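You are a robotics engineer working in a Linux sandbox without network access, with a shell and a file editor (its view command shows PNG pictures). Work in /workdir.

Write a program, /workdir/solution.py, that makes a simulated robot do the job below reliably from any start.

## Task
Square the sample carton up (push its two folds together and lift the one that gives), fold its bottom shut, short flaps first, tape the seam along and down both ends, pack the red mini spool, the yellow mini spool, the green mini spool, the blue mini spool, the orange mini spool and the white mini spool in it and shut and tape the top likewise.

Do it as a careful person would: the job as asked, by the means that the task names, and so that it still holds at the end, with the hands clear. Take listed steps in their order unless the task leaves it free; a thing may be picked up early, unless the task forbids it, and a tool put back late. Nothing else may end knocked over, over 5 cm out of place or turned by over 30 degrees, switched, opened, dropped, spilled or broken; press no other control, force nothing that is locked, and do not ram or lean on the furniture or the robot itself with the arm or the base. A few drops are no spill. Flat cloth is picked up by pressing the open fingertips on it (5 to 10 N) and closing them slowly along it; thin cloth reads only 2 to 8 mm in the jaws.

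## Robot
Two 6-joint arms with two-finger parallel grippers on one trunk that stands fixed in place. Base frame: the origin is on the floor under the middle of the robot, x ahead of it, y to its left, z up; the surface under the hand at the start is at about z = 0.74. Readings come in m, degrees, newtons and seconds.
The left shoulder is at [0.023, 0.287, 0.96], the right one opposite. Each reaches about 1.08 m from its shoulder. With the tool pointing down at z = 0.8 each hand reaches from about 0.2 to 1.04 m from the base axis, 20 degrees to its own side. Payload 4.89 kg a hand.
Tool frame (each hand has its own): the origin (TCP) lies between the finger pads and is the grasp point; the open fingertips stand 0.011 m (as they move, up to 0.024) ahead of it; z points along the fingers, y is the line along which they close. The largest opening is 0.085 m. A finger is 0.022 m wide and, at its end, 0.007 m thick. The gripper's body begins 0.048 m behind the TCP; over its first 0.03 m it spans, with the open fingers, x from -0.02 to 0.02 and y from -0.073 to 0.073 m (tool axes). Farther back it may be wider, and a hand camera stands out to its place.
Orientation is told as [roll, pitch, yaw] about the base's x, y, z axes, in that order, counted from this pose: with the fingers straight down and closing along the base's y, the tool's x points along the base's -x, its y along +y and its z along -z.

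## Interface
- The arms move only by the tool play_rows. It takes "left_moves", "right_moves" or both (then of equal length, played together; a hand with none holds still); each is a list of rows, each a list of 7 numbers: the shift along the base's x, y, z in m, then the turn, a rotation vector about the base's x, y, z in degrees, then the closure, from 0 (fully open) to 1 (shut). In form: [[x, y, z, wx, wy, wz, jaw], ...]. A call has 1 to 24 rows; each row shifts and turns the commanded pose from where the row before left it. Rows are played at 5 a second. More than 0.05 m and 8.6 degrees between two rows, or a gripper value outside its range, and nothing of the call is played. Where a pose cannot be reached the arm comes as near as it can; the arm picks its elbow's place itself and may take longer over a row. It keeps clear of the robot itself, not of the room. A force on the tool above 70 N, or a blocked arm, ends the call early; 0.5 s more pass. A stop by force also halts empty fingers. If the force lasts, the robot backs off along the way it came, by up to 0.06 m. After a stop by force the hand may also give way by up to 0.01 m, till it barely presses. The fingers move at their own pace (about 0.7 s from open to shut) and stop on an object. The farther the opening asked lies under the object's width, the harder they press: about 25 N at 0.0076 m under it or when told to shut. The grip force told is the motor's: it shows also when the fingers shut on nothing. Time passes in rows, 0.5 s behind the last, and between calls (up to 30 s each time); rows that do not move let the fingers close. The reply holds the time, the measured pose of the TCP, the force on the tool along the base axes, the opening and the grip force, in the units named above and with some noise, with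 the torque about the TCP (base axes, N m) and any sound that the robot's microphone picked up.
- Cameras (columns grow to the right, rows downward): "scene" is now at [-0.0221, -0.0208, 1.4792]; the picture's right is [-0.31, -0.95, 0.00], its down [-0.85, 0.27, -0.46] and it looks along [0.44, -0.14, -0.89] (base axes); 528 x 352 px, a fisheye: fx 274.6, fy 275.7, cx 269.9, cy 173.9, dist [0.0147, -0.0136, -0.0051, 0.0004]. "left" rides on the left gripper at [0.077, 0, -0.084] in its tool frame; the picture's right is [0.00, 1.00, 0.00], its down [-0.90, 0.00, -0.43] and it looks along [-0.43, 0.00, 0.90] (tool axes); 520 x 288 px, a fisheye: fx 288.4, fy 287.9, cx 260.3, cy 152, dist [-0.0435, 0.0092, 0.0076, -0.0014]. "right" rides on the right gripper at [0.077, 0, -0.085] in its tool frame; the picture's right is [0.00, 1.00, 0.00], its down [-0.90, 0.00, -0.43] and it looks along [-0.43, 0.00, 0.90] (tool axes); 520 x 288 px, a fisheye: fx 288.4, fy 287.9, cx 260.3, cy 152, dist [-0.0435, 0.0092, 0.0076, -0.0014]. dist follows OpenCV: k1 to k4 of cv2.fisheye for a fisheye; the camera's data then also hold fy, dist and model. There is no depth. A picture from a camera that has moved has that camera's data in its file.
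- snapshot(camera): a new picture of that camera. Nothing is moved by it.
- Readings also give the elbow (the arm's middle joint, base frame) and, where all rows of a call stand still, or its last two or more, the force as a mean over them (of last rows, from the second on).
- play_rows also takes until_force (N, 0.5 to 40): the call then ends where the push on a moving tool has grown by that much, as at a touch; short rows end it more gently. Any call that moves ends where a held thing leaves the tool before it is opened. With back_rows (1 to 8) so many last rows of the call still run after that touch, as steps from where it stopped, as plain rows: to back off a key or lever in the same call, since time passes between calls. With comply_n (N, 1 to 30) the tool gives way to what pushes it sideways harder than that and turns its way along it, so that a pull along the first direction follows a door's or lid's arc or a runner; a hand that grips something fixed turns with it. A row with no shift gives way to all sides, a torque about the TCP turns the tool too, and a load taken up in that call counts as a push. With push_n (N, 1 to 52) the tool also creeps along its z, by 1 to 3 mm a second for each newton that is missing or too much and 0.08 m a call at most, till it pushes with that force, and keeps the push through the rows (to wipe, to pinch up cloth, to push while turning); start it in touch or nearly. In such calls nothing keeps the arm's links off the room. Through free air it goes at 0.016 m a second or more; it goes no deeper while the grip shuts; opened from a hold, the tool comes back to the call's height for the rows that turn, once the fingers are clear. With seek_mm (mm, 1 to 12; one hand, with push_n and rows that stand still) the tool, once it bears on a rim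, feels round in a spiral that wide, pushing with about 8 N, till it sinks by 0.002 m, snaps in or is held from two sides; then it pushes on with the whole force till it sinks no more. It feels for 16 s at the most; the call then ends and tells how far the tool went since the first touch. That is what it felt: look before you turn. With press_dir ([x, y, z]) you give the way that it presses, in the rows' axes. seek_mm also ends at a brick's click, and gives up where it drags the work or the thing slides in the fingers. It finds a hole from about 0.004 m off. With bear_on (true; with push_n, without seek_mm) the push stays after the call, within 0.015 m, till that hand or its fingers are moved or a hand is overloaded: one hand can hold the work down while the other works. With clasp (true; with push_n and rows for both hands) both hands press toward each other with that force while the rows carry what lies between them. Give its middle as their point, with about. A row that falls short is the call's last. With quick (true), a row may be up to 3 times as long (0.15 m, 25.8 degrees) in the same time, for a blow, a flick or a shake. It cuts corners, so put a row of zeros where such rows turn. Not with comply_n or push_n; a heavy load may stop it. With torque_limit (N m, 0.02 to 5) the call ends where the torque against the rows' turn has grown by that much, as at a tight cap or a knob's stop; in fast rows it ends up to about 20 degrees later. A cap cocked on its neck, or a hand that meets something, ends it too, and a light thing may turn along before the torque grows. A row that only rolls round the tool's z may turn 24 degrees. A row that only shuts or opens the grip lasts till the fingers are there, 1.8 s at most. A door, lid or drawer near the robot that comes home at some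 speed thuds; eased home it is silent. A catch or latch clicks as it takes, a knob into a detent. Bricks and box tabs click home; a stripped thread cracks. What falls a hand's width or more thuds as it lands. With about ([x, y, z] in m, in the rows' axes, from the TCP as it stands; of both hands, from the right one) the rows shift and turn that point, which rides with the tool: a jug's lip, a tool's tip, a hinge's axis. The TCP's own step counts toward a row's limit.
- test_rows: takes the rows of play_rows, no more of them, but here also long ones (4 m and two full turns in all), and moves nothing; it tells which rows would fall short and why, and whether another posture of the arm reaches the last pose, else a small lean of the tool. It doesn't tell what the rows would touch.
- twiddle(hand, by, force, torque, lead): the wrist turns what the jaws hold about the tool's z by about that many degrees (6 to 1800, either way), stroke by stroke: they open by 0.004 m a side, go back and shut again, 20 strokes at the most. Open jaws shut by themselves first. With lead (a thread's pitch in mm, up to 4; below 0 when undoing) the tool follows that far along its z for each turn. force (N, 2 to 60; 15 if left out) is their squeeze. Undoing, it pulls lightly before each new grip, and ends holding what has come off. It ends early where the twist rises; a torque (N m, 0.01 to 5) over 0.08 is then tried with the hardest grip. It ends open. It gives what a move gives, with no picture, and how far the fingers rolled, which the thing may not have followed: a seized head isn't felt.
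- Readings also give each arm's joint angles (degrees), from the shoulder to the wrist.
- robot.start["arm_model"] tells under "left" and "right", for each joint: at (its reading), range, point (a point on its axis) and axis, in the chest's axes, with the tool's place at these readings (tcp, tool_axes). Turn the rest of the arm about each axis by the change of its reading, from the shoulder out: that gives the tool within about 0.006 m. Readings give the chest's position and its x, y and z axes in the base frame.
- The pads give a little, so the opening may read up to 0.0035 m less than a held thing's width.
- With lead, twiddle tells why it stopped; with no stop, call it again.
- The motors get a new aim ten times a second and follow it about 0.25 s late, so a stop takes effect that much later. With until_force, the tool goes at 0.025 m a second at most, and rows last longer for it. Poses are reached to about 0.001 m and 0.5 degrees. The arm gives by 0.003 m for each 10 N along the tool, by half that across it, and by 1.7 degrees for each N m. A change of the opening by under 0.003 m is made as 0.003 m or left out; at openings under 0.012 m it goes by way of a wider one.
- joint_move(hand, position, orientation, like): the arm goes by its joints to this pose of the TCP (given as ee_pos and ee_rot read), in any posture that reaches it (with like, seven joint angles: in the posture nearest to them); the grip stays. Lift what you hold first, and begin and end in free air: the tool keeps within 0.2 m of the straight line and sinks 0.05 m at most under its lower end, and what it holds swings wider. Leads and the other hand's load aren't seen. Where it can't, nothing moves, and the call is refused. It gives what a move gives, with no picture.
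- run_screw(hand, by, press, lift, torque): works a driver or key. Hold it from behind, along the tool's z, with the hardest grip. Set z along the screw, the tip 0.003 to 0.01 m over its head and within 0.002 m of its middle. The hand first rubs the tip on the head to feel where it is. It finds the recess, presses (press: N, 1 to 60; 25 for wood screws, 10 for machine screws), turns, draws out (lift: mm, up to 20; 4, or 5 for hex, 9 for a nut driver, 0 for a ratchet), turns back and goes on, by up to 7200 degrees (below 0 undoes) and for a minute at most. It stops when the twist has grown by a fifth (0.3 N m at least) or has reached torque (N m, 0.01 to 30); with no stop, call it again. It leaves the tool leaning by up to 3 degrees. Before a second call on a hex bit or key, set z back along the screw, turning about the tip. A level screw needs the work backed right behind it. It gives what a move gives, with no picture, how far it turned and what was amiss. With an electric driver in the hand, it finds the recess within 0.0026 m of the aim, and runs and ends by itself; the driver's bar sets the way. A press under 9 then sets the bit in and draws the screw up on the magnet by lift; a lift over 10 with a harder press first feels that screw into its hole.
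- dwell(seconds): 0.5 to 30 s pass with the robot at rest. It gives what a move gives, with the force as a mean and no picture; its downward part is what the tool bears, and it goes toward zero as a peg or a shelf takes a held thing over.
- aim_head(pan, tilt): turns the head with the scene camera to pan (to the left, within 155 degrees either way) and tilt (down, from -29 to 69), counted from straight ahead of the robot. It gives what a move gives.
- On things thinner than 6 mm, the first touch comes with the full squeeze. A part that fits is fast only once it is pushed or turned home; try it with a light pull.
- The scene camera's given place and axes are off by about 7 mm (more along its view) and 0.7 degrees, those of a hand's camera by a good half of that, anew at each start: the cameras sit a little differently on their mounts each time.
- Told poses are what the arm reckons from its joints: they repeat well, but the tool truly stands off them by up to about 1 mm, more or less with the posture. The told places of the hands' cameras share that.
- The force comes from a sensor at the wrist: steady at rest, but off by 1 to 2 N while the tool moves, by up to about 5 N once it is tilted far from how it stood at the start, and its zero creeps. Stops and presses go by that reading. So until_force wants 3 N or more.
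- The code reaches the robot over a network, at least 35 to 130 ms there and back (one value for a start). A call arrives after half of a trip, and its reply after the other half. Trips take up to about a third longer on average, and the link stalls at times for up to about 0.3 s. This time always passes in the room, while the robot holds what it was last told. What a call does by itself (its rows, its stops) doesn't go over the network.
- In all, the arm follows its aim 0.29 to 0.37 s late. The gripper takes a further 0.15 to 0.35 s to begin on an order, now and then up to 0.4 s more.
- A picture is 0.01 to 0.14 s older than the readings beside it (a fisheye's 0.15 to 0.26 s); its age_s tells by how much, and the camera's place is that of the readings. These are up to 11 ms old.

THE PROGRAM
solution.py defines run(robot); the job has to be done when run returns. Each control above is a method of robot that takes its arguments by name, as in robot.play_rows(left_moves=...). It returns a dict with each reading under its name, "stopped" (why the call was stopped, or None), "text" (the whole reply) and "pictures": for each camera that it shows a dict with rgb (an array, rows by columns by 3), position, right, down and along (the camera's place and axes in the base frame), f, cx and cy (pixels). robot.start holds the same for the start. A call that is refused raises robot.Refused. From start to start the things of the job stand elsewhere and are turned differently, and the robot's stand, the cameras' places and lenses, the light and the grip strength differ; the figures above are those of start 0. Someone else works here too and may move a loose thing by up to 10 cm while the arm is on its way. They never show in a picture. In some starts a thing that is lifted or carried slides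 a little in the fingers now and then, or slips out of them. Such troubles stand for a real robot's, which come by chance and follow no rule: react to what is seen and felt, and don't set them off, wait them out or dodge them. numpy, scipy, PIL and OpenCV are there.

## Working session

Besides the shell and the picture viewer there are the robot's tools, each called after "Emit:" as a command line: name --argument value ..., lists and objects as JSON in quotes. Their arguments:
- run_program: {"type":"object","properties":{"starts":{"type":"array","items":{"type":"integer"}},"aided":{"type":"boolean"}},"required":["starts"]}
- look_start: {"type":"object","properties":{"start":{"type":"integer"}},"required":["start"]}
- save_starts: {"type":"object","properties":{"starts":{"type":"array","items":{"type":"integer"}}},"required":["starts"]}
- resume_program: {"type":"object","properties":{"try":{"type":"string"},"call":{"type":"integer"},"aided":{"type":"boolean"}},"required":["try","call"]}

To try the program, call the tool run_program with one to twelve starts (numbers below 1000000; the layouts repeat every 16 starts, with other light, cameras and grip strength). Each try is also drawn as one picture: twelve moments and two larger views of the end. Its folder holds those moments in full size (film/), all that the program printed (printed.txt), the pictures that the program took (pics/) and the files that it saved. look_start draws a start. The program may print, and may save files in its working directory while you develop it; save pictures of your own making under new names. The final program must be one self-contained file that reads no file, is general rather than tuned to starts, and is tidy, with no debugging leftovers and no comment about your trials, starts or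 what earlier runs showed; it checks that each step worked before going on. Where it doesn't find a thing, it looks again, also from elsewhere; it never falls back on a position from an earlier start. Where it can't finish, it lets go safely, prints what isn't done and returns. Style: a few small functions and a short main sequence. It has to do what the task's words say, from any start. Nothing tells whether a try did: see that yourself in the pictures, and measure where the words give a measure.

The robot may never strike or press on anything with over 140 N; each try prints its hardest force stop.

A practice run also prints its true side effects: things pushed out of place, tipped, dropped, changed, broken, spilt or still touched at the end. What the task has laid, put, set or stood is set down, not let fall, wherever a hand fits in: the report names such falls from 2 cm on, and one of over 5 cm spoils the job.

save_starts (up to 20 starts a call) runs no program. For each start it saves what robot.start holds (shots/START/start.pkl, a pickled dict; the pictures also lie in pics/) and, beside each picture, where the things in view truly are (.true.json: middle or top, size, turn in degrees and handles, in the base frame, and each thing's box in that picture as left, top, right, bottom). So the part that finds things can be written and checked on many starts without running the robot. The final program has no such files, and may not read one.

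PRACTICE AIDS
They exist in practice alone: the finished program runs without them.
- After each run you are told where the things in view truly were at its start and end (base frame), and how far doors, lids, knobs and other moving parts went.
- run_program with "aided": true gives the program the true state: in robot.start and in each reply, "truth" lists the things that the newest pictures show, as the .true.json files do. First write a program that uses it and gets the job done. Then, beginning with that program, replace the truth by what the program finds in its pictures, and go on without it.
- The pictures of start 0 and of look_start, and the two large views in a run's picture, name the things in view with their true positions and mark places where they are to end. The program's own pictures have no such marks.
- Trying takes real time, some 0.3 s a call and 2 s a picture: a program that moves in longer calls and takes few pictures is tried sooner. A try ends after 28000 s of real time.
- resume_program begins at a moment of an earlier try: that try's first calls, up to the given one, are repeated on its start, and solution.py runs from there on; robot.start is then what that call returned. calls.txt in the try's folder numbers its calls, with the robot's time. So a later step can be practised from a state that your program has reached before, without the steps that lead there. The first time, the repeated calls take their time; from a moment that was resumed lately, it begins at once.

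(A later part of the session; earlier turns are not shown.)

Emit:
run_program --starts '[100,101,102,103,104,105,106,107,108,109,110,111]'

```text
start 100: the program ran to its end; ended at 814 s after 307 calls; force stops 0; side effects: none; picture: runs/052_start100/film.png
truly, at the start (base frame, m): sample carton middle [0.675, -0.165, 0.742], turned -90.0 degrees; mini spool middle [0.729, 0.193, 0.759], turned 178.0 degrees; sample carton inside top [0.63, -0.165, 0.828], turned -90.0 degrees; mini spool middle [0.643, 0.21, 0.759], turned 109.0 degrees; mini spool middle [0.68, 0.03, 0.759], turned -90.0 degrees; mini spool middle [0.553, 0.123, 0.759], turned -73.0 degrees; mini spool middle [0.852, -0.004, 0.759], turned 62.0 degrees; mini spool middle [0.812, 0.164, 0.759], turned 75.0 degrees; sample carton back bottom flap middle [0.581, -0.335, 0.752], turned to 0.0 degrees (shut 90.0, open 0.0); sample carton back wall middle [0.675, -0.335, 0.752], turned to 178.0 degrees (shut 90.0, open 0.0); sample carton front bottom flap middle [0.581, -0.165, 0.742], turned to 0.0 degrees (shut 90.0, open 0.0); sample carton back top flap middle [0.769, -0.335, 0.752], turned to 0.0 degrees (shut 90.0, open 0.0); sample carton left bottom flap middle [0.585, -0.13, 0.749], turned to 0.0 degrees (shut 90.0, open 0.0); sample carton left wall middle [0.675, -0.13, 0.749], turned to 2.0 degrees (shut 90.0, open 0.0); sample carton front top flap middle [0.769, -0.165, 0.742], turned to 0.0 degrees (shut 90.0, open 0.0); sample carton left top flap middle [0.765, -0.13, 0.749], turned to 0.0 degrees (shut 90.0, open 0.0)
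truly, at the end (base frame, m): sample carton middle [0.611, -0.272, 0.792], turned 145.0 degrees; sample carton front top flap middle [0.635, -0.236, 0.843], turned to 90.2 degrees (shut 90.0, open 0.0); sample carton left top flap middle [0.728, -0.245, 0.839], turned to 90.0 degrees (shut 90.0, open 0.0); sample carton right top flap middle [0.597, -0.158, 0.839], turned to 90.0 degrees (shut 90.0, open 0.0); red tape gun middle [0.686, -0.591, 0.769], turned 5.0 degrees; sample carton back top flap middle [0.689, -0.167, 0.843], turned to 90.3 degrees (shut 90.0, open 0.0); sample carton right wall middle [0.562, -0.132, 0.792], turned to 91.5 degrees (shut 90.0, open 0.0)
truly, parts that move: sample carton back bottom flap turns from 90 (shut) to 0 (open) degrees: 0 at the start, -0.7 to 90.3 on the way, 90 at the end; sample carton back wall turns from 90 (shut) to 0 (open) degrees: 178 at the start, 48.1 to 178 on the way, 88.5 at the end; sample carton front bottom flap turns from 90 (shut) to 0 (open) degrees: 0 at the start, -1.4 to 90.3 on the way, 90 at the end; sample carton back top flap turns from 90 (shut) to 0 (open) degrees: 0 at the start, 0 to 90.3 on the way, 90.3 at the end; sample carton left bottom flap turns from 90 (shut) to 0 (open) degrees: 0 at the start, 0 to 90.8 on the way, 89.7 at the end; sample carton left wall turns from 90 (shut) to 0 (open) degrees: 2 at the start, 2 to 131.9 on the way, 91.5 at the end; sample carton front top flap turns from 90 (shut) to 0 (open) degrees: 0 at the start, -0.4 to 90.3 on the way, 90.2 at the end; sample carton left top flap turns from 90 (shut) to 0 (open) degrees: 0 at the start, 0 to 90 on the way, 90 at the end

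start 101: the program ran to its end; ended at 956 s after 366 calls; force stops 0; side effects: none; picture: runs/052_start101/film.png
truly, at the start (base frame, m): mini spool middle [0.668, 0.34, 0.759], turned 159.0 degrees; sample carton inside top [0.668, -0.071, 0.828], turned -122.0 degrees; mini spool middle [0.62, 0.213, 0.759], turned 60.0 degrees; mini spool middle [0.535, 0.026, 0.759], turned 92.0 degrees; mini spool middle [0.573, 0.12, 0.759], turned 180.0 degrees; mini spool middle [0.76, 0.13, 0.759], turned -64.0 degrees; mini spool middle [0.756, 0.321, 0.759], turned 179.0 degrees; sample carton back bottom flap middle [0.537, -0.19, 0.752], turned to 0.0 degrees (shut 90.0, open 0.0); sample carton right bottom flap middle [0.522, -0.222, 0.745], turned to -0.0 degrees (shut 90.0, open 0.0); sample carton back wall middle [0.617, -0.239, 0.752], turned to 178.0 degrees (shut 90.0, open 0.0); sample carton front bottom flap middle [0.626, -0.045, 0.742], turned to 0.0 degrees (shut 90.0, open 0.0); sample carton left bottom flap middle [0.648, -0.017, 0.749], turned to 0.0 degrees (shut 90.0, open 0.0); sample carton left wall middle [0.725, -0.065, 0.749], turned to 2.0 degrees (shut 90.0, open 0.0); sample carton back top flap middle [0.697, -0.288, 0.752], turned to 0.0 degrees (shut 90.0, open 0.0); sample carton front top flap middle [0.786, -0.144, 0.742], turned to 0.0 degrees (shut 90.0, open 0.0); sample carton left top flap middle [0.801, -0.112, 0.749], turned to 0.0 degrees (shut 90.0, open 0.0)
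truly, at the end (base frame, m): sample carton middle [0.608, -0.228, 0.792], turned 145.0 degrees; sample carton front top flap middle [0.633, -0.193, 0.843], turned to 90.3 degrees (shut 90.0, open 0.0); red tape gun middle [0.684, -0.51, 0.769], turned 12.0 degrees; sample carton right top flap middle [0.594, -0.114, 0.839], turned to 90.0 degrees (shut 90.0, open 0.0); sample carton back top flap middle [0.686, -0.124, 0.843], turned to 90.3 degrees (shut 90.0, open 0.0)
truly, parts that move: sample carton back bottom flap turns from 90 (shut) to 0 (open) degrees: 0 at the start, 0 to 90.3 on the way, 90 at the end; sample carton right bottom flap turns from 90 (shut) to 0 (open) degrees: -0 at the start, -0 to 91.2 on the way, 89.7 at the end; sample carton back wall turns from 90 (shut) to 0 (open) degrees: 178 at the start, 48.4 to 178 on the way, 88.5 at the end; sample carton front bottom flap turns from 90 (shut) to 0 (open) degrees: 0 at the start, 0 to 90.3 on the way, 90 at the end; sample carton left bottom flap turns from 90 (shut) to 0 (open) degrees: 0 at the start, 0 to 91.3 on the way, 89.7 at the end; sample carton left wall turns from 90 (shut) to 0 (open) degrees: 2 at the start, 2 to 131.6 on the way, 91.5 at the end; sample carton back top flap turns from 90 (shut) to 0 (open) degrees: 0 at the start, 0 to 90.3 on the way, 90.3 at the end; sample carton front top flap turns from 90 (shut) to 0 (open) degrees: 0 at the start, -0.6 to 90.3 on the way, 90.3 at the end
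Trouble: the left hand lost what it carried
Trouble: the left hand lost what it carried

start 102: the program ran to its end; ended at 859 s after 327 calls; force stops 0; side effects: none; picture: runs/052_start102/film.png
truly, at the start (base frame, m): mini spool middle [0.868, 0.221, 0.759], turned -89.0 degrees; sample carton inside top [0.829, -0.064, 0.828], turned -98.0 degrees; mini spool middle [0.721, 0.219, 0.759], turned 152.0 degrees; mini spool middle [0.696, 0.335, 0.759], turned -169.0 degrees; mini spool middle [0.85, 0.351, 0.759], turned -51.0 degrees; mini spool middle [0.828, 0.137, 0.759], turned 147.0 degrees; mini spool middle [0.936, 0.131, 0.759], turned 153.0 degrees; sample carton back bottom flap middle [0.756, -0.225, 0.752], turned to 0.0 degrees (shut 90.0, open 0.0); sample carton right bottom flap middle [0.755, -0.26, 0.745], turned to -0.0 degrees (shut 90.0, open 0.0); sample carton front bottom flap middle [0.78, -0.057, 0.742], turned to 0.0 degrees (shut 90.0, open 0.0); sample carton left bottom flap middle [0.789, -0.022, 0.749], turned to 0.0 degrees (shut 90.0, open 0.0); sample carton back wall middle [0.849, -0.238, 0.752], turned to 178.0 degrees (shut 90.0, open 0.0)
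truly, at the end (base frame, m): sample carton middle [0.644, -0.204, 0.792], turned 145.0 degrees; sample carton front top flap middle [0.668, -0.168, 0.843], turned to 90.2 degrees (shut 90.0, open 0.0); red tape gun middle [0.793, -0.489, 0.769], turned -4.0 degrees
truly, parts that move: sample carton back bottom flap turns from 90 (shut) to 0 (open) degrees: 0 at the start, -0.1 to 90.3 on the way, 90 at the end; sample carton right bottom flap turns from 90 (shut) to 0 (open) degrees: -0 at the start, -0 to 90.4 on the way, 89.7 at the end; sample carton front bottom flap turns from 90 (shut) to 0 (open) degrees: 0 at the start, -0.7 to 90.3 on the way, 90 at the end; sample carton left bottom flap turns from 90 (shut) to 0 (open) degrees: 0 at the start, 0 to 90.4 on the way, 89.7 at the end; sample carton back wall turns from 90 (shut) to 0 (open) degrees: 178 at the start, 49.1 to 178 on the way, 88.6 at the end; sample carton left wall turns from 90 (shut) to 0 (open) degrees: 2 at the start, 2 to 130.9 on the way, 91.4 at the end; sample carton right wall turns from 90 (shut) to 0 (open) degrees: 2 at the start, 2 to 91.9 on the way, 91.4 at the end; sample carton left top flap turns from 90 (shut) to 0 (open) degrees: 0 at the start, 0 to 90.5 on the way, 90 at the end
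Trouble: the left hand lost what it carried

start 103: the program ran to its end; ended at 949 s after 348 calls; force stops 0; side effects: none; picture: runs/052_start103/film.png
truly, at the start (base frame, m): sample carton middle [0.825, -0.165, 0.742], turned -90.0 degrees; mini spool middle [0.931, 0.107, 0.759], turned -167.0 degrees; sample carton inside top [0.78, -0.165, 0.828], turned -90.0 degrees; mini spool middle [0.693, 0.148, 0.759], turned -39.0 degrees; mini spool middle [1.014, 0.006, 0.759], turned -145.0 degrees; mini spool middle [1.018, 0.143, 0.759], turned -116.0 degrees; mini spool middle [0.883, 0.016, 0.759], turned 12.0 degrees; mini spool middle [0.826, 0.098, 0.759], turned 131.0 degrees; sample carton front bottom flap middle [0.731, -0.165, 0.742], turned to 0.0 degrees (shut 90.0, open 0.0); sample carton left bottom flap middle [0.735, -0.13, 0.749], turned to 0.0 degrees (shut 90.0, open 0.0); sample carton back bottom flap middle [0.731, -0.335, 0.752], turned to 0.0 degrees (shut 90.0, open 0.0); sample carton left wall middle [0.825, -0.13, 0.749], turned to 2.0 degrees (shut 90.0, open 0.0); sample carton back wall middle [0.825, -0.335, 0.752], turned to 178.0 degrees (shut 90.0, open 0.0); sample carton left top flap middle [0.915, -0.13, 0.749], turned to 0.0 degrees (shut 90.0, open 0.0); sample carton front top flap middle [0.919, -0.165, 0.742], turned to 0.0 degrees (shut 90.0, open 0.0); sample carton back top flap middle [0.919, -0.335, 0.752], turned to 0.0 degrees (shut 90.0, open 0.0)
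truly, at the end (base frame, m): sample carton middle [0.687, -0.177, 0.792], turned 145.0 degrees; sample carton front top flap middle [0.712, -0.141, 0.843], turned to 90.3 degrees (shut 90.0, open 0.0)
truly, parts that move: sample carton front bottom flap turns from 90 (shut) to 0 (open) degrees: 0 at the start, -1.5 to 90.3 on the way, 90 at the end; sample carton left bottom flap turns from 90 (shut) to 0 (open) degrees: 0 at the start, 0 to 91.4 on the way, 89.7 at the end; sample carton back bottom flap turns from 90 (shut) to 0 (open) degrees: 0 at the start, -0.2 to 90.3 on the way, 90 at the end; sample carton left wall turns from 90 (shut) to 0 (open) degrees: 2 at the start, 2 to 131 on the way, 91.5 at the end; sample carton back wall turns from 90 (shut) to 0 (open) degrees: 178 at the start, 49 to 178 on the way, 88.5 at the end; sample carton left top flap turns from 90 (shut) to 0 (open) degrees: 0 at the start, 0 to 91.2 on the way, 90 at the end; sample carton front top flap turns from 90 (shut) to 0 (open) degrees: 0 at the start, -0.8 to 90.3 on the way, 90.3 at the end; sample carton back top flap turns from 90 (shut) to 0 (open) degrees: 0 at the start, 0 to 90.3 on the way, 90.3 at the end
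Trouble: the gun does not sit well in the hand

start 104: the program ran to its end; ended at 842 s after 311 calls; force stops 0; side effects: none; picture: runs/052_start104/film.png
truly, at the start (base frame, m): sample carton middle [0.725, -0.215, 0.742], turned -90.0 degrees; mini spool middle [0.602, 0.102, 0.759], turned 5.0 degrees; sample carton inside top [0.68, -0.215, 0.828], turned -90.0 degrees; mini spool middle [0.677, 0.169, 0.759], turned 82.0 degrees; mini spool middle [0.834, 0.042, 0.759], turned -109.0 degrees; mini spool middle [0.819, 0.137, 0.759], turned 52.0 degrees; mini spool middle [0.919, -0.021, 0.759], turned -143.0 degrees; mini spool middle [0.903, 0.124, 0.759], turned -7.0 degrees; sample carton left bottom flap middle [0.635, -0.18, 0.749], turned to 0.0 degrees (shut 90.0, open 0.0); sample carton front bottom flap middle [0.631, -0.215, 0.742], turned to 0.0 degrees (shut 90.0, open 0.0); sample carton left wall middle [0.725, -0.18, 0.749], turned to 2.0 degrees (shut 90.0, open 0.0); sample carton back bottom flap middle [0.631, -0.385, 0.752], turned to 0.0 degrees (shut 90.0, open 0.0); sample carton back wall middle [0.725, -0.385, 0.752], turned to 178.0 degrees (shut 90.0, open 0.0); sample carton left top flap middle [0.815, -0.18, 0.749], turned to 0.0 degrees (shut 90.0, open 0.0); sample carton front top flap middle [0.819, -0.215, 0.742], turned to 0.0 degrees (shut 90.0, open 0.0); sample carton back top flap middle [0.819, -0.385, 0.752], turned to 0.0 degrees (shut 90.0, open 0.0)
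truly, at the end (base frame, m): sample carton middle [0.609, -0.268, 0.792], turned 145.0 degrees; sample carton front top flap middle [0.634, -0.232, 0.843], turned to 90.3 degrees (shut 90.0, open 0.0); sample carton left top flap middle [0.726, -0.242, 0.839], turned to 90.0 degrees (shut 90.0, open 0.0); sample carton right top flap middle [0.596, -0.154, 0.839], turned to 90.0 degrees (shut 90.0, open 0.0); sample carton back top flap middle [0.688, -0.163, 0.843], turned to 90.3 degrees (shut 90.0, open 0.0); sample carton right wall middle [0.561, -0.128, 0.792], turned to 91.5 degrees (shut 90.0, open 0.0); red tape gun middle [0.738, -0.638, 0.769], turned 5.0 degrees
truly, parts that move: sample carton left bottom flap turns from 90 (shut) to 0 (open) degrees: 0 at the start, 0 to 90.4 on the way, 89.7 at the end; sample carton front bottom flap turns from 90 (shut) to 0 (open) degrees: 0 at the start, -1.4 to 90.3 on the way, 90 at the end; sample carton left wall turns from 90 (shut) to 0 (open) degrees: 2 at the start, 2 to 132.1 on the way, 91.5 at the end; sample carton back bottom flap turns from 90 (shut) to 0 (open) degrees: 0 at the start, -0.2 to 90.3 on the way, 90 at the end; sample carton back wall turns from 90 (shut) to 0 (open) degrees: 178 at the start, 47.9 to 178 on the way, 88.5 at the end; sample carton left top flap turns from 90 (shut) to 0 (open) degrees: 0 at the start, 0 to 90.8 on the way, 90 at the end; sample carton front top flap turns from 90 (shut) to 0 (open) degrees: 0 at the start, -0.2 to 90.3 on the way, 90.3 at the end; sample carton back top flap turns from 90 (shut) to 0 (open) degrees: 0 at the start, 0 to 90.3 on the way, 90.3 at the end
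Trouble: the hand missed the yellow spool

start 105: the program ran to its end; ended at 844 s after 321 calls; force stops 0; side effects: none; picture: runs/052_start105/film.png
truly, at the start (base frame, m): sample carton middle [0.794, -0.257, 0.742], turned -76.0 degrees; mini spool middle [0.704, 0.05, 0.759], turned 18.0 degrees; sample carton inside top [0.751, -0.267, 0.828], turned -76.0 degrees; mini spool middle [0.68, 0.139, 0.759], turned -102.0 degrees; mini spool middle [0.914, 0.033, 0.759], turned 73.0 degrees; mini spool middle [0.929, 0.141, 0.759], turned -68.0 degrees; mini spool middle [0.768, -0.04, 0.759], turned -142.0 degrees; mini spool middle [0.815, 0.055, 0.759], turned 60.0 degrees; sample carton front bottom flap middle [0.703, -0.279, 0.742], turned to 0.0 degrees (shut 90.0, open 0.0); sample carton left bottom flap middle [0.698, -0.244, 0.749], turned to 0.0 degrees (shut 90.0, open 0.0); sample carton back bottom flap middle [0.743, -0.444, 0.752], turned to 0.0 degrees (shut 90.0, open 0.0); sample carton left wall middle [0.785, -0.223, 0.749], turned to 2.0 degrees (shut 90.0, open 0.0); sample carton back wall middle [0.835, -0.422, 0.752], turned to 178.0 degrees (shut 90.0, open 0.0); sample carton left top flap middle [0.873, -0.201, 0.749], turned to 0.0 degrees (shut 90.0, open 0.0); sample carton front top flap middle [0.885, -0.234, 0.742], turned to 0.0 degrees (shut 90.0, open 0.0)
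truly, at the end (base frame, m): sample carton middle [0.638, -0.241, 0.792], turned 145.0 degrees; sample carton front top flap middle [0.663, -0.206, 0.843], turned to 90.2 degrees (shut 90.0, open 0.0); sample carton right top flap middle [0.624, -0.126, 0.839], turned to 90.0 degrees (shut 90.0, open 0.0); sample carton back top flap middle [0.714, -0.135, 0.843], turned to 90.3 degrees (shut 90.0, open 0.0)
truly, parts that move: sample carton front bottom flap turns from 90 (shut) to 0 (open) degrees: 0 at the start, -0.3 to 90.3 on the way, 90 at the end; sample carton left bottom flap turns from 90 (shut) to 0 (open) degrees: 0 at the start, 0 to 90.8 on the way, 89.7 at the end; sample carton back bottom flap turns from 90 (shut) to 0 (open) degrees: 0 at the start, -0.2 to 90.3 on the way, 90 at the end; sample carton left wall turns from 90 (shut) to 0 (open) degrees: 2 at the start, 2 to 131.5 on the way, 90.6 at the end; sample carton back wall turns from 90 (shut) to 0 (open) degrees: 178 at the start, 48.5 to 178 on the way, 89.4 at the end; sample carton left top flap turns from 90 (shut) to 0 (open) degrees: 0 at the start, 0 to 90.4 on the way, 90 at the end; sample carton front top flap turns from 90 (shut) to 0 (open) degrees: 0 at the start, -0.7 to 90.3 on the way, 90.2 at the end; sample carton back top flap turns from 90 (shut) to 0 (open) degrees: 0 at the start, 0 to 90.3 on the way, 90.3 at the end
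Trouble: the red spool is not where it was

start 106: the program ran to its end; ended at 866 s after 331 calls; force stops 0; side effects: none; picture: runs/052_start106/film.png
truly, at the start (base frame, m): sample carton middle [0.72, -0.079, 0.742], turned -84.0 degrees; mini spool middle [0.547, 0.117, 0.759], turned 57.0 degrees; sample carton inside top [0.675, -0.084, 0.828], turned -84.0 degrees; mini spool middle [0.864, 0.261, 0.759], turned -122.0 degrees; mini spool middle [0.676, 0.1, 0.759], turned 169.0 degrees; mini spool middle [0.751, 0.13, 0.759], turned 172.0 degrees; mini spool middle [0.838, 0.116, 0.759], turned -176.0 degrees; mini spool middle [0.66, 0.29, 0.759], turned -160.0 degrees; sample carton front bottom flap middle [0.626, -0.09, 0.742], turned to 0.0 degrees (shut 90.0, open 0.0); sample carton left bottom flap middle [0.626, -0.054, 0.749], turned to 0.0 degrees (shut 90.0, open 0.0); sample carton back bottom flap middle [0.645, -0.258, 0.752], turned to 0.0 degrees (shut 90.0, open 0.0); sample carton left wall middle [0.716, -0.045, 0.749], turned to 2.0 degrees (shut 90.0, open 0.0); sample carton back wall middle [0.738, -0.248, 0.752], turned to 178.0 degrees (shut 90.0, open 0.0); sample carton left top flap middle [0.805, -0.035, 0.749], turned to 0.0 degrees (shut 90.0, open 0.0); sample carton front top flap middle [0.813, -0.069, 0.742], turned to 0.0 degrees (shut 90.0, open 0.0); sample carton back top flap middle [0.831, -0.238, 0.752], turned to 0.0 degrees (shut 90.0, open 0.0)
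truly, at the end (base frame, m): sample carton middle [0.607, -0.209, 0.792], turned 145.0 degrees; red tape gun middle [0.689, -0.489, 0.769], turned 4.0 degrees; sample carton front top flap middle [0.631, -0.174, 0.843], turned to 90.2 degrees (shut 90.0, open 0.0); sample carton right top flap middle [0.593, -0.096, 0.839], turned to 90.0 degrees (shut 90.0, open 0.0)
truly, parts that move: sample carton front bottom flap turns from 90 (shut) to 0 (open) degrees: 0 at the start, -1.5 to 90.3 on the way, 90 at the end; sample carton left bottom flap turns from 90 (shut) to 0 (open) degrees: 0 at the start, 0 to 91 on the way, 89.7 at the end; sample carton back bottom flap turns from 90 (shut) to 0 (open) degrees: 0 at the start, 0 to 90.3 on the way, 90 at the end; sample carton left wall turns from 90 (shut) to 0 (open) degrees: 2 at the start, 2 to 131.8 on the way, 91.5 at the end; sample carton back wall turns from 90 (shut) to 0 (open) degrees: 178 at the start, 48.2 to 178 on the way, 88.5 at the end; sample carton left top flap turns from 90 (shut) to 0 (open) degrees: 0 at the start, 0 to 91.6 on the way, 90 at the end; sample carton front top flap turns from 90 (shut) to 0 (open) degrees: 0 at the start, -0.6 to 90.3 on the way, 90.2 at the end; sample carton back top flap turns from 90 (shut) to 0 (open) degrees: 0 at the start, 0 to 90.3 on the way, 90.3 at the end
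Trouble: the hand missed the green spool

start 107: the program ran to its end; ended at 1154 s after 436 calls; force stops 0; side effects: none; picture: runs/052_start107/film.png
truly, at the start (base frame, m): mini spool middle [0.705, -0.062, 0.759], turned -114.0 degrees; sample carton inside top [0.817, -0.17, 0.828], turned -116.0 degrees; mini spool middle [0.771, 0.199, 0.759], turned -158.0 degrees; mini spool middle [0.947, 0.162, 0.759], turned -32.0 degrees; mini spool middle [0.734, 0.059, 0.759], turned 171.0 degrees; mini spool middle [0.919, -0.002, 0.759], turned -12.0 degrees; mini spool middle [0.832, 0.071, 0.759], turned -87.0 degrees; sample carton back bottom flap middle [0.698, -0.3, 0.752], turned to 0.0 degrees (shut 90.0, open 0.0); sample carton right bottom flap middle [0.685, -0.333, 0.745], turned to -0.0 degrees (shut 90.0, open 0.0); sample carton front bottom flap middle [0.773, -0.148, 0.742], turned to 0.0 degrees (shut 90.0, open 0.0); sample carton back wall middle [0.782, -0.342, 0.752], turned to 178.0 degrees (shut 90.0, open 0.0); sample carton left bottom flap middle [0.793, -0.118, 0.749], turned to 0.0 degrees (shut 90.0, open 0.0); sample carton left wall middle [0.873, -0.158, 0.749], turned to 2.0 degrees (shut 90.0, open 0.0); sample carton back top flap middle [0.866, -0.384, 0.752], turned to 0.0 degrees (shut 90.0, open 0.0); sample carton front top flap middle [0.941, -0.232, 0.742], turned to 0.0 degrees (shut 90.0, open 0.0); sample carton left top flap middle [0.954, -0.198, 0.749], turned to 0.0 degrees (shut 90.0, open 0.0)
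truly, at the end (base frame, m): sample carton middle [0.688, -0.179, 0.792], turned 146.0 degrees; sample carton front top flap middle [0.713, -0.143, 0.843], turned to 90.3 degrees (shut 90.0, open 0.0)
truly, parts that move: sample carton back bottom flap turns from 90 (shut) to 0 (open) degrees: 0 at the start, -0.1 to 90.3 on the way, 90 at the end; sample carton right bottom flap turns from 90 (shut) to 0 (open) degrees: -0 at the start, -0 to 90.5 on the way, 89.7 at the end; sample carton front bottom flap turns from 90 (shut) to 0 (open) degrees: 0 at the start, -1.5 to 90.3 on the way, 90 at the end; sample carton back wall turns from 90 (shut) to 0 (open) degrees: 178 at the start, 47.7 to 178 on the way, 88.5 at the end; sample carton left bottom flap turns from 90 (shut) to 0 (open) degrees: 0 at the start, 0 to 90.9 on the way, 89.7 at the end; sample carton left wall turns from 90 (shut) to 0 (open) degrees: 2 at the start, 2 to 132.3 on the way, 91.5 at the end; sample carton back top flap turns from 90 (shut) to 0 (open) degrees: 0 at the start, 0 to 90.3 on the way, 90.3 at the end; sample carton front top flap turns from 90 (shut) to 0 (open) degrees: 0 at the start, -0.2 to 90.3 on the way, 90.3 at the end
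Trouble: the left hand lost what it carried
Trouble: the left hand lost what it carried
Trouble: the left hand lost what it carried
Trouble: the right hand lost what it carried

start 108: the program ran to its end; ended at 692 s after 233 calls; force stops 0; side effects: none; picture: runs/052_start108/film.png
truly, at the start (base frame, m): sample carton middle [0.811, -0.193, 0.742], turned -112.0 degrees; mini spool middle [0.821, 0.121, 0.759], turned 25.0 degrees; sample carton inside top [0.77, -0.176, 0.828], turned -112.0 degrees; mini spool middle [0.639, 0.073, 0.759], turned 154.0 degrees; mini spool middle [0.757, 0.015, 0.759], turned -53.0 degrees; mini spool middle [0.751, 0.212, 0.759], turned 14.0 degrees; mini spool middle [0.862, 0.004, 0.759], turned -66.0 degrees; mini spool middle [0.848, 0.223, 0.759], turned -180.0 degrees; sample carton back bottom flap middle [0.66, -0.315, 0.752], turned to 0.0 degrees (shut 90.0, open 0.0); sample carton right bottom flap middle [0.651, -0.349, 0.745], turned to -0.0 degrees (shut 90.0, open 0.0); sample carton front bottom flap middle [0.724, -0.157, 0.742], turned to 0.0 degrees (shut 90.0, open 0.0); sample carton left bottom flap middle [0.741, -0.126, 0.749], turned to 0.0 degrees (shut 90.0, open 0.0); sample carton back wall middle [0.747, -0.35, 0.752], turned to 178.0 degrees (shut 90.0, open 0.0)
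truly, at the end (base frame, m): sample carton middle [0.322, -0.306, 0.068], turned -154.0 degrees; mini spool middle [0.821, 0.121, 0.759], turned 25.0 degrees; sample carton inside top [0.287, -0.232, 0.016], turned -154.0 degrees; mini spool middle [0.638, 0.085, 0.759], turned 154.0 degrees; mini spool middle [0.737, 0.055, 0.759], turned -57.0 degrees; mini spool middle [0.751, 0.212, 0.759], turned 14.0 degrees; mini spool middle [0.878, 0.024, 0.759], turned -66.0 degrees; mini spool middle [0.848, 0.223, 0.759], turned -180.0 degrees
truly, parts that move: sample carton back bottom flap turns from 90 (shut) to 0 (open) degrees: 0 at the start, -0.3 to 90.3 on the way, 86.3 at the end; sample carton right bottom flap turns from 90 (shut) to 0 (open) degrees: -0 at the start, -0 to 91 on the way, 89.6 at the end; sample carton front bottom flap turns from 90 (shut) to 0 (open) degrees: 0 at the start, -1.5 to 90.3 on the way, 86.6 at the end; sample carton left bottom flap turns from 90 (shut) to 0 (open) degrees: 0 at the start, 0 to 91.4 on the way, 89.6 at the end; sample carton back wall turns from 90 (shut) to 0 (open) degrees: 178 at the start, 48.9 to 178 on the way, 89.4 at the end; sample carton right wall turns from 90 (shut) to 0 (open) degrees: 2 at the start, 2 to 91.2 on the way, 90.6 at the end; sample carton back top flap turns from 90 (shut) to 0 (open) degrees: 0 at the start, 0 to 1.6 on the way, 1.1 at the end; sample carton left wall turns from 90 (shut) to 0 (open) degrees: 2 at the start, 2 to 131.1 on the way, 90.1 at the end
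Trouble: the left hand lost what it carried
Trouble: the right hand lost what it carried
Trouble: no tape came off the roll
Trouble: the right hand lost what it carried
Trouble: no tape came off the roll
Trouble: no tape came off the roll
Not done: tape the bottom; turn it upright; pack the red spool; pack the yellow spool; pack the green spool; pack the blue spool; pack the orange spool; pack the white spool; fold the top shut; tape the top

start 109: the program ran to its end; ended at 870 s after 335 calls; force stops 0; side effects: none; picture: runs/052_start109/film.png
truly, at the start (base frame, m): sample carton middle [0.729, -0.187, 0.742], turned -82.0 degrees; mini spool middle [0.712, 0.269, 0.759], turned -101.0 degrees; sample carton inside top [0.684, -0.193, 0.828], turned -82.0 degrees; mini spool middle [0.646, 0.018, 0.759], turned -133.0 degrees; mini spool middle [0.746, 0.056, 0.759], turned -79.0 degrees; mini spool middle [0.799, 0.185, 0.759], turned 144.0 degrees; mini spool middle [0.832, 0.019, 0.759], turned 27.0 degrees; mini spool middle [0.92, 0.147, 0.759], turned 59.0 degrees; sample carton back bottom flap middle [0.659, -0.368, 0.752], turned to 0.0 degrees (shut 90.0, open 0.0); sample carton front bottom flap middle [0.636, -0.2, 0.742], turned to 0.0 degrees (shut 90.0, open 0.0); sample carton left bottom flap middle [0.635, -0.164, 0.749], turned to 0.0 degrees (shut 90.0, open 0.0); sample carton back wall middle [0.752, -0.355, 0.752], turned to 178.0 degrees (shut 90.0, open 0.0); sample carton left wall middle [0.724, -0.152, 0.749], turned to 2.0 degrees (shut 90.0, open 0.0); sample carton back top flap middle [0.845, -0.342, 0.752], turned to 0.0 degrees (shut 90.0, open 0.0); sample carton front top flap middle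 [0.821, -0.174, 0.742], turned to 0.0 degrees (shut 90.0, open 0.0); sample carton left top flap middle [0.813, -0.14, 0.749], turned to 0.0 degrees (shut 90.0, open 0.0)
truly, at the end (base frame, m): sample carton middle [0.639, -0.237, 0.792], turned 145.0 degrees; sample carton front top flap middle [0.664, -0.202, 0.843], turned to 90.3 degrees (shut 90.0, open 0.0); sample carton right top flap middle [0.625, -0.123, 0.839], turned to 90.0 degrees (shut 90.0, open 0.0)
truly, parts that move: sample carton back bottom flap turns from 90 (shut) to 0 (open) degrees: 0 at the start, -0.2 to 90.3 on the way, 90 at the end; sample carton front bottom flap turns from 90 (shut) to 0 (open) degrees: 0 at the start, -1.1 to 90.3 on the way, 90 at the end; sample carton left bottom flap turns from 90 (shut) to 0 (open) degrees: 0 at the start, 0 to 90.2 on the way, 89.7 at the end; sample carton back wall turns from 90 (shut) to 0 (open) degrees: 178 at the start, 48.5 to 178 on the way, 88.7 at the end; sample carton left wall turns from 90 (shut) to 0 (open) degrees: 2 at the start, 2 to 131.5 on the way, 91.3 at the end; sample carton back top flap turns from 90 (shut) to 0 (open) degrees: 0 at the start, 0 to 90.3 on the way, 90.3 at the end; sample carton front top flap turns from 90 (shut) to 0 (open) degrees: 0 at the start, -0.2 to 90.3 on the way, 90.3 at the end; sample carton left top flap turns from 90 (shut) to 0 (open) degrees: 0 at the start, 0 to 91 on the way, 90 at the end
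Trouble: the left hand lost what it carried

start 110: the program ran to its end; ended at 986 s after 379 calls; force stops 0; side effects: none; picture: runs/052_start110/film.png
truly, at the start (base frame, m): mini spool middle [0.696, 0.059, 0.759], turned 140.0 degrees; sample carton inside top [0.78, -0.115, 0.828], turned -90.0 degrees; mini spool middle [0.677, 0.216, 0.759], turned 155.0 degrees; mini spool middle [0.787, 0.271, 0.759], turned 60.0 degrees; mini spool middle [0.831, 0.064, 0.759], turned 135.0 degrees; mini spool middle [0.765, 0.166, 0.759], turned 10.0 degrees; mini spool middle [1.019, 0.18, 0.759], turned -14.0 degrees; sample carton back bottom flap middle [0.731, -0.285, 0.752], turned to 0.0 degrees (shut 90.0, open 0.0); sample carton front bottom flap middle [0.731, -0.115, 0.742], turned to 0.0 degrees (shut 90.0, open 0.0); sample carton left bottom flap middle [0.735, -0.08, 0.749], turned to 0.0 degrees (shut 90.0, open 0.0); sample carton back wall middle [0.825, -0.285, 0.752], turned to 178.0 degrees (shut 90.0, open 0.0); sample carton left wall middle [0.825, -0.08, 0.749], turned to 2.0 degrees (shut 90.0, open 0.0); sample carton back top flap middle [0.919, -0.285, 0.752], turned to 0.0 degrees (shut 90.0, open 0.0); sample carton front top flap middle [0.919, -0.115, 0.742], turned to 0.0 degrees (shut 90.0, open 0.0); sample carton left top flap middle [0.915, -0.08, 0.749], turned to 0.0 degrees (shut 90.0, open 0.0)
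truly, at the end (base frame, m): sample carton middle [0.684, -0.184, 0.792], turned 145.0 degrees; sample carton front top flap middle [0.709, -0.148, 0.843], turned to 90.2 degrees (shut 90.0, open 0.0)
truly, parts that move: sample carton back bottom flap turns from 90 (shut) to 0 (open) degrees: 0 at the start, 0 to 90.3 on the way, 90 at the end; sample carton front bottom flap turns from 90 (shut) to 0 (open) degrees: 0 at the start, -1.2 to 90.3 on the way, 90 at the end; sample carton left bottom flap turns from 90 (shut) to 0 (open) degrees: 0 at the start, 0 to 91.2 on the way, 89.7 at the end; sample carton back wall turns from 90 (shut) to 0 (open) degrees: 178 at the start, 48.5 to 178 on the way, 88.5 at the end; sample carton left wall turns from 90 (shut) to 0 (open) degrees: 2 at the start, 2 to 131.5 on the way, 91.5 at the end; sample carton back top flap turns from 90 (shut) to 0 (open) degrees: 0 at the start, 0 to 90.3 on the way, 90.3 at the end; sample carton front top flap turns from 90 (shut) to 0 (open) degrees: 0 at the start, -0.3 to 90.3 on the way, 90.2 at the end; sample carton left top flap turns from 90 (shut) to 0 (open) degrees: 0 at the start, 0 to 90.4 on the way, 90 at the end
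Trouble: the tape does not cover the seam and both ends

start 111: the program ran to its end; ended at 882 s after 322 calls; force stops 0; side effects: none; picture: runs/052_start111/film.png
truly, at the start (base frame, m): sample carton middle [0.714, -0.151, 0.742], turned -89.0 degrees; mini spool middle [0.555, 0.032, 0.759], turned 9.0 degrees; sample carton inside top [0.669, -0.151, 0.828], turned -89.0 degrees; mini spool middle [0.578, 0.217, 0.759], turned -21.0 degrees; mini spool middle [0.803, 0.199, 0.759], turned 164.0 degrees; mini spool middle [0.703, 0.112, 0.759], turned 0.0 degrees; mini spool middle [0.673, 0.236, 0.759], turned 49.0 degrees; mini spool middle [0.783, 0.04, 0.759], turned 13.0 degrees; sample carton back bottom flap middle [0.622, -0.322, 0.752], turned to 0.0 degrees (shut 90.0, open 0.0); sample carton front bottom flap middle [0.62, -0.152, 0.742], turned to 0.0 degrees (shut 90.0, open 0.0); sample carton left bottom flap middle [0.623, -0.117, 0.749], turned to 0.0 degrees (shut 90.0, open 0.0); sample carton back wall middle [0.716, -0.32, 0.752], turned to 178.0 degrees (shut 90.0, open 0.0); sample carton left wall middle [0.713, -0.115, 0.749], turned to 2.0 degrees (shut 90.0, open 0.0); sample carton back top flap middle [0.81, -0.319, 0.752], turned to 0.0 degrees (shut 90.0, open 0.0); sample carton front top flap middle [0.807, -0.149, 0.742], turned to 0.0 degrees (shut 90.0, open 0.0); sample carton left top flap middle [0.803, -0.114, 0.749], turned to 0.0 degrees (shut 90.0, open 0.0)
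truly, at the end (base frame, m): sample carton middle [0.608, -0.266, 0.792], turned 145.0 degrees; sample carton front top flap middle [0.632, -0.231, 0.843], turned to 90.2 degrees (shut 90.0, open 0.0); sample carton right top flap middle [0.594, -0.152, 0.839], turned to 90.0 degrees (shut 90.0, open 0.0); sample carton back top flap middle [0.686, -0.162, 0.843], turned to 90.3 degrees (shut 90.0, open 0.0); sample carton right wall middle [0.559, -0.127, 0.792], turned to 91.5 degrees (shut 90.0, open 0.0)
truly, parts that move: sample carton back bottom flap turns from 90 (shut) to 0 (open) degrees: 0 at the start, 0 to 90.3 on the way, 90 at the end; sample carton front bottom flap turns from 90 (shut) to 0 (open) degrees: 0 at the start, -1.5 to 90.3 on the way, 90 at the end; sample carton left bottom flap turns from 90 (shut) to 0 (open) degrees: 0 at the start, 0 to 91.8 on the way, 89.7 at the end; sample carton back wall turns from 90 (shut) to 0 (open) degrees: 178 at the start, 47.8 to 178 on the way, 88.5 at the end; sample carton left wall turns from 90 (shut) to 0 (open) degrees: 2 at the start, 2 to 132.2 on the way, 91.5 at the end; sample carton back top flap turns from 90 (shut) to 0 (open) degrees: 0 at the start, 0 to 90.3 on the way, 90.3 at the end; sample carton front top flap turns from 90 (shut) to 0 (open) degrees: 0 at the start, -0.4 to 90.3 on the way, 90.2 at the end; sample carton left top flap turns from 90 (shut) to 0 (open) degrees: 0 at the start, 0 to 90 on the way, 90 at the end
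```

```bash
cd /workdir; dev/lg2 052_108 '## tape the bottom' | head -75
```

```text
## tape the bottom 304.7
 # p021_find_carton | box [ 0.707 -0.254 0.876 ] h56.0 s0.40
328.3 grip_hand.gr r[724 -663 770] F[-1 0 5] o22 
 ! stopped 332.1 stopped in row 6 (right hand): the held thing left the tool; the commanded pose is now the measured one
332.1 tape_seam.tr r[741 -658 838] F[-1 0 2] o0 
 !! 332.1 Trouble('the right hand lost what it carried')
## tape the bottom 342.2
 # p023_find_carton | box [ 0.706 -0.254 0.876 ] h55.2 s0.40
 # p024_find_gun | [ 0.748 -0.690 0.74 ] h-8.8 s0.52
 # p025_find_gun 
 # p026_find_gun | [ 0.748 -0.689 0.74 ] h-8.9 s0.56
403.3 grip_hand.gr r[715 -683 769] F[-2 0 2] o22 
414.2 tape_seam.tr r[852 -622 976] F[-2 2 -4] o22 
416.4 tape_seam. r[901 -392 1060] F[-2 2 -4] o22 
 # p028_gun_in_hand | [ 0.894 -0.420 0.972] h149.0 s0.61
418.5 tape_seam. r[878 -373 1030] F[-2 2 -3] o22 
423.2 tape_seam.pr r[866 -367 1030] F[2 -1 -3] o22 
432.1 lay. r[825 -338 1128] F[7 -4 0] o22 rip, rip rip
435.7 lay. r[769 -298 1129] F[3 -2 -3] o22 
 !! 435.7 Trouble('no tape came off the roll')
 ! stopped 445.2 stopped in row 14 (right hand): the held thing left the tool; the commanded pose is now the measured one
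 ! thud 445.2
445.2 set_down.tr r[722 -663 821] F[0 0 2] o0 snap thud
## tape the bottom 456.0
 # p029_find_carton | box [ 0.665 -0.228 0.876 ] h57.1 s0.34
 # p030_find_gun | [ 0.748 -0.680 0.74 ] h-18.0 s0.53
 # p031_find_gun 
 # p032_find_gun | [ 0.749 -0.679 0.74 ] h-18.4 s0.55
517.0 grip_hand.gr r[716 -668 769] F[0 0 2] o22 
528.1 tape_seam.tr r[815 -588 976] F[-3 2 -3] o22 
530.3 tape_seam. r[865 -358 1059] F[-3 1 -4] o22 
 # p034_gun_in_hand | [ 0.858 -0.386 0.971] h153.5 s0.62
532.4 tape_seam. r[841 -343 1031] F[-2 2 -4] o22 
537.2 tape_seam.pr r[829 -336 1031] F[1 0 -3] o22 
546.1 lay. r[784 -307 1126] F[0 0 -3] o22 rip
549.6 lay. r[729 -270 1129] F[1 -2 -2] o22 
 !! 549.6 Trouble('no tape came off the roll')
559.0 set_down.tr r[722 -664 818] F[-1 -1 -2] o22 snap
561.4 set_down. r[723 -663 770] F[0 0 -2] o22 
562.9 set_down.re r[723 -664 770] F[0 0 2] o50 
564.0 set_down.sh r[723 -663 839] F[0 0 2] o50 
## tape the bottom 564.0
 # p035_find_carton | box [ 0.618 -0.196 0.876 ] h47.7 s0.41
 # p036_find_gun | [ 0.757 -0.667 0.74 ] h-2.9 s0.51
 # p037_find_gun 
 # p038_find_gun | [ 0.758 -0.667 0.74 ] h-3.2 s0.56
631.7 grip_hand.gr r[725 -663 770] F[-1 0 2] o22 
642.1 tape_seam.tr r[745 -590 977] F[-2 2 -3] o22 
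644.2 tape_seam. r[795 -360 1060] F[-2 1 -3] o22 
 # p040_gun_in_hand | [ 0.791 -0.380 0.971] h118.4 s0.63
646.4 tape_seam. r[771 -340 1029] F[-3 1 -3] o22 
652.4 tape_seam.pr r[759 -328 1029] F[1 -1 -3] o22 
661.2 lay. r[720 -294 1125] F[1 -2 -1] o22 rip, rip
664.8 lay. r[671 -248 1128] F[1 -2 -1] o22 
 !! 664.8 Trouble('no tape came off the roll')
673.6 set_down.tr r[722 -662 819] F[0 0 -2] o22 snap
675.9 set_down. r[723 -663 772] F[-1 1 6] o22 
677.9 set_down.re r[723 -663 773] F[-1 0 2] o50 
679.0 set_down.sh r[723 -663 839] F[-1 0 2] o50 
 ! thud 681.5
```

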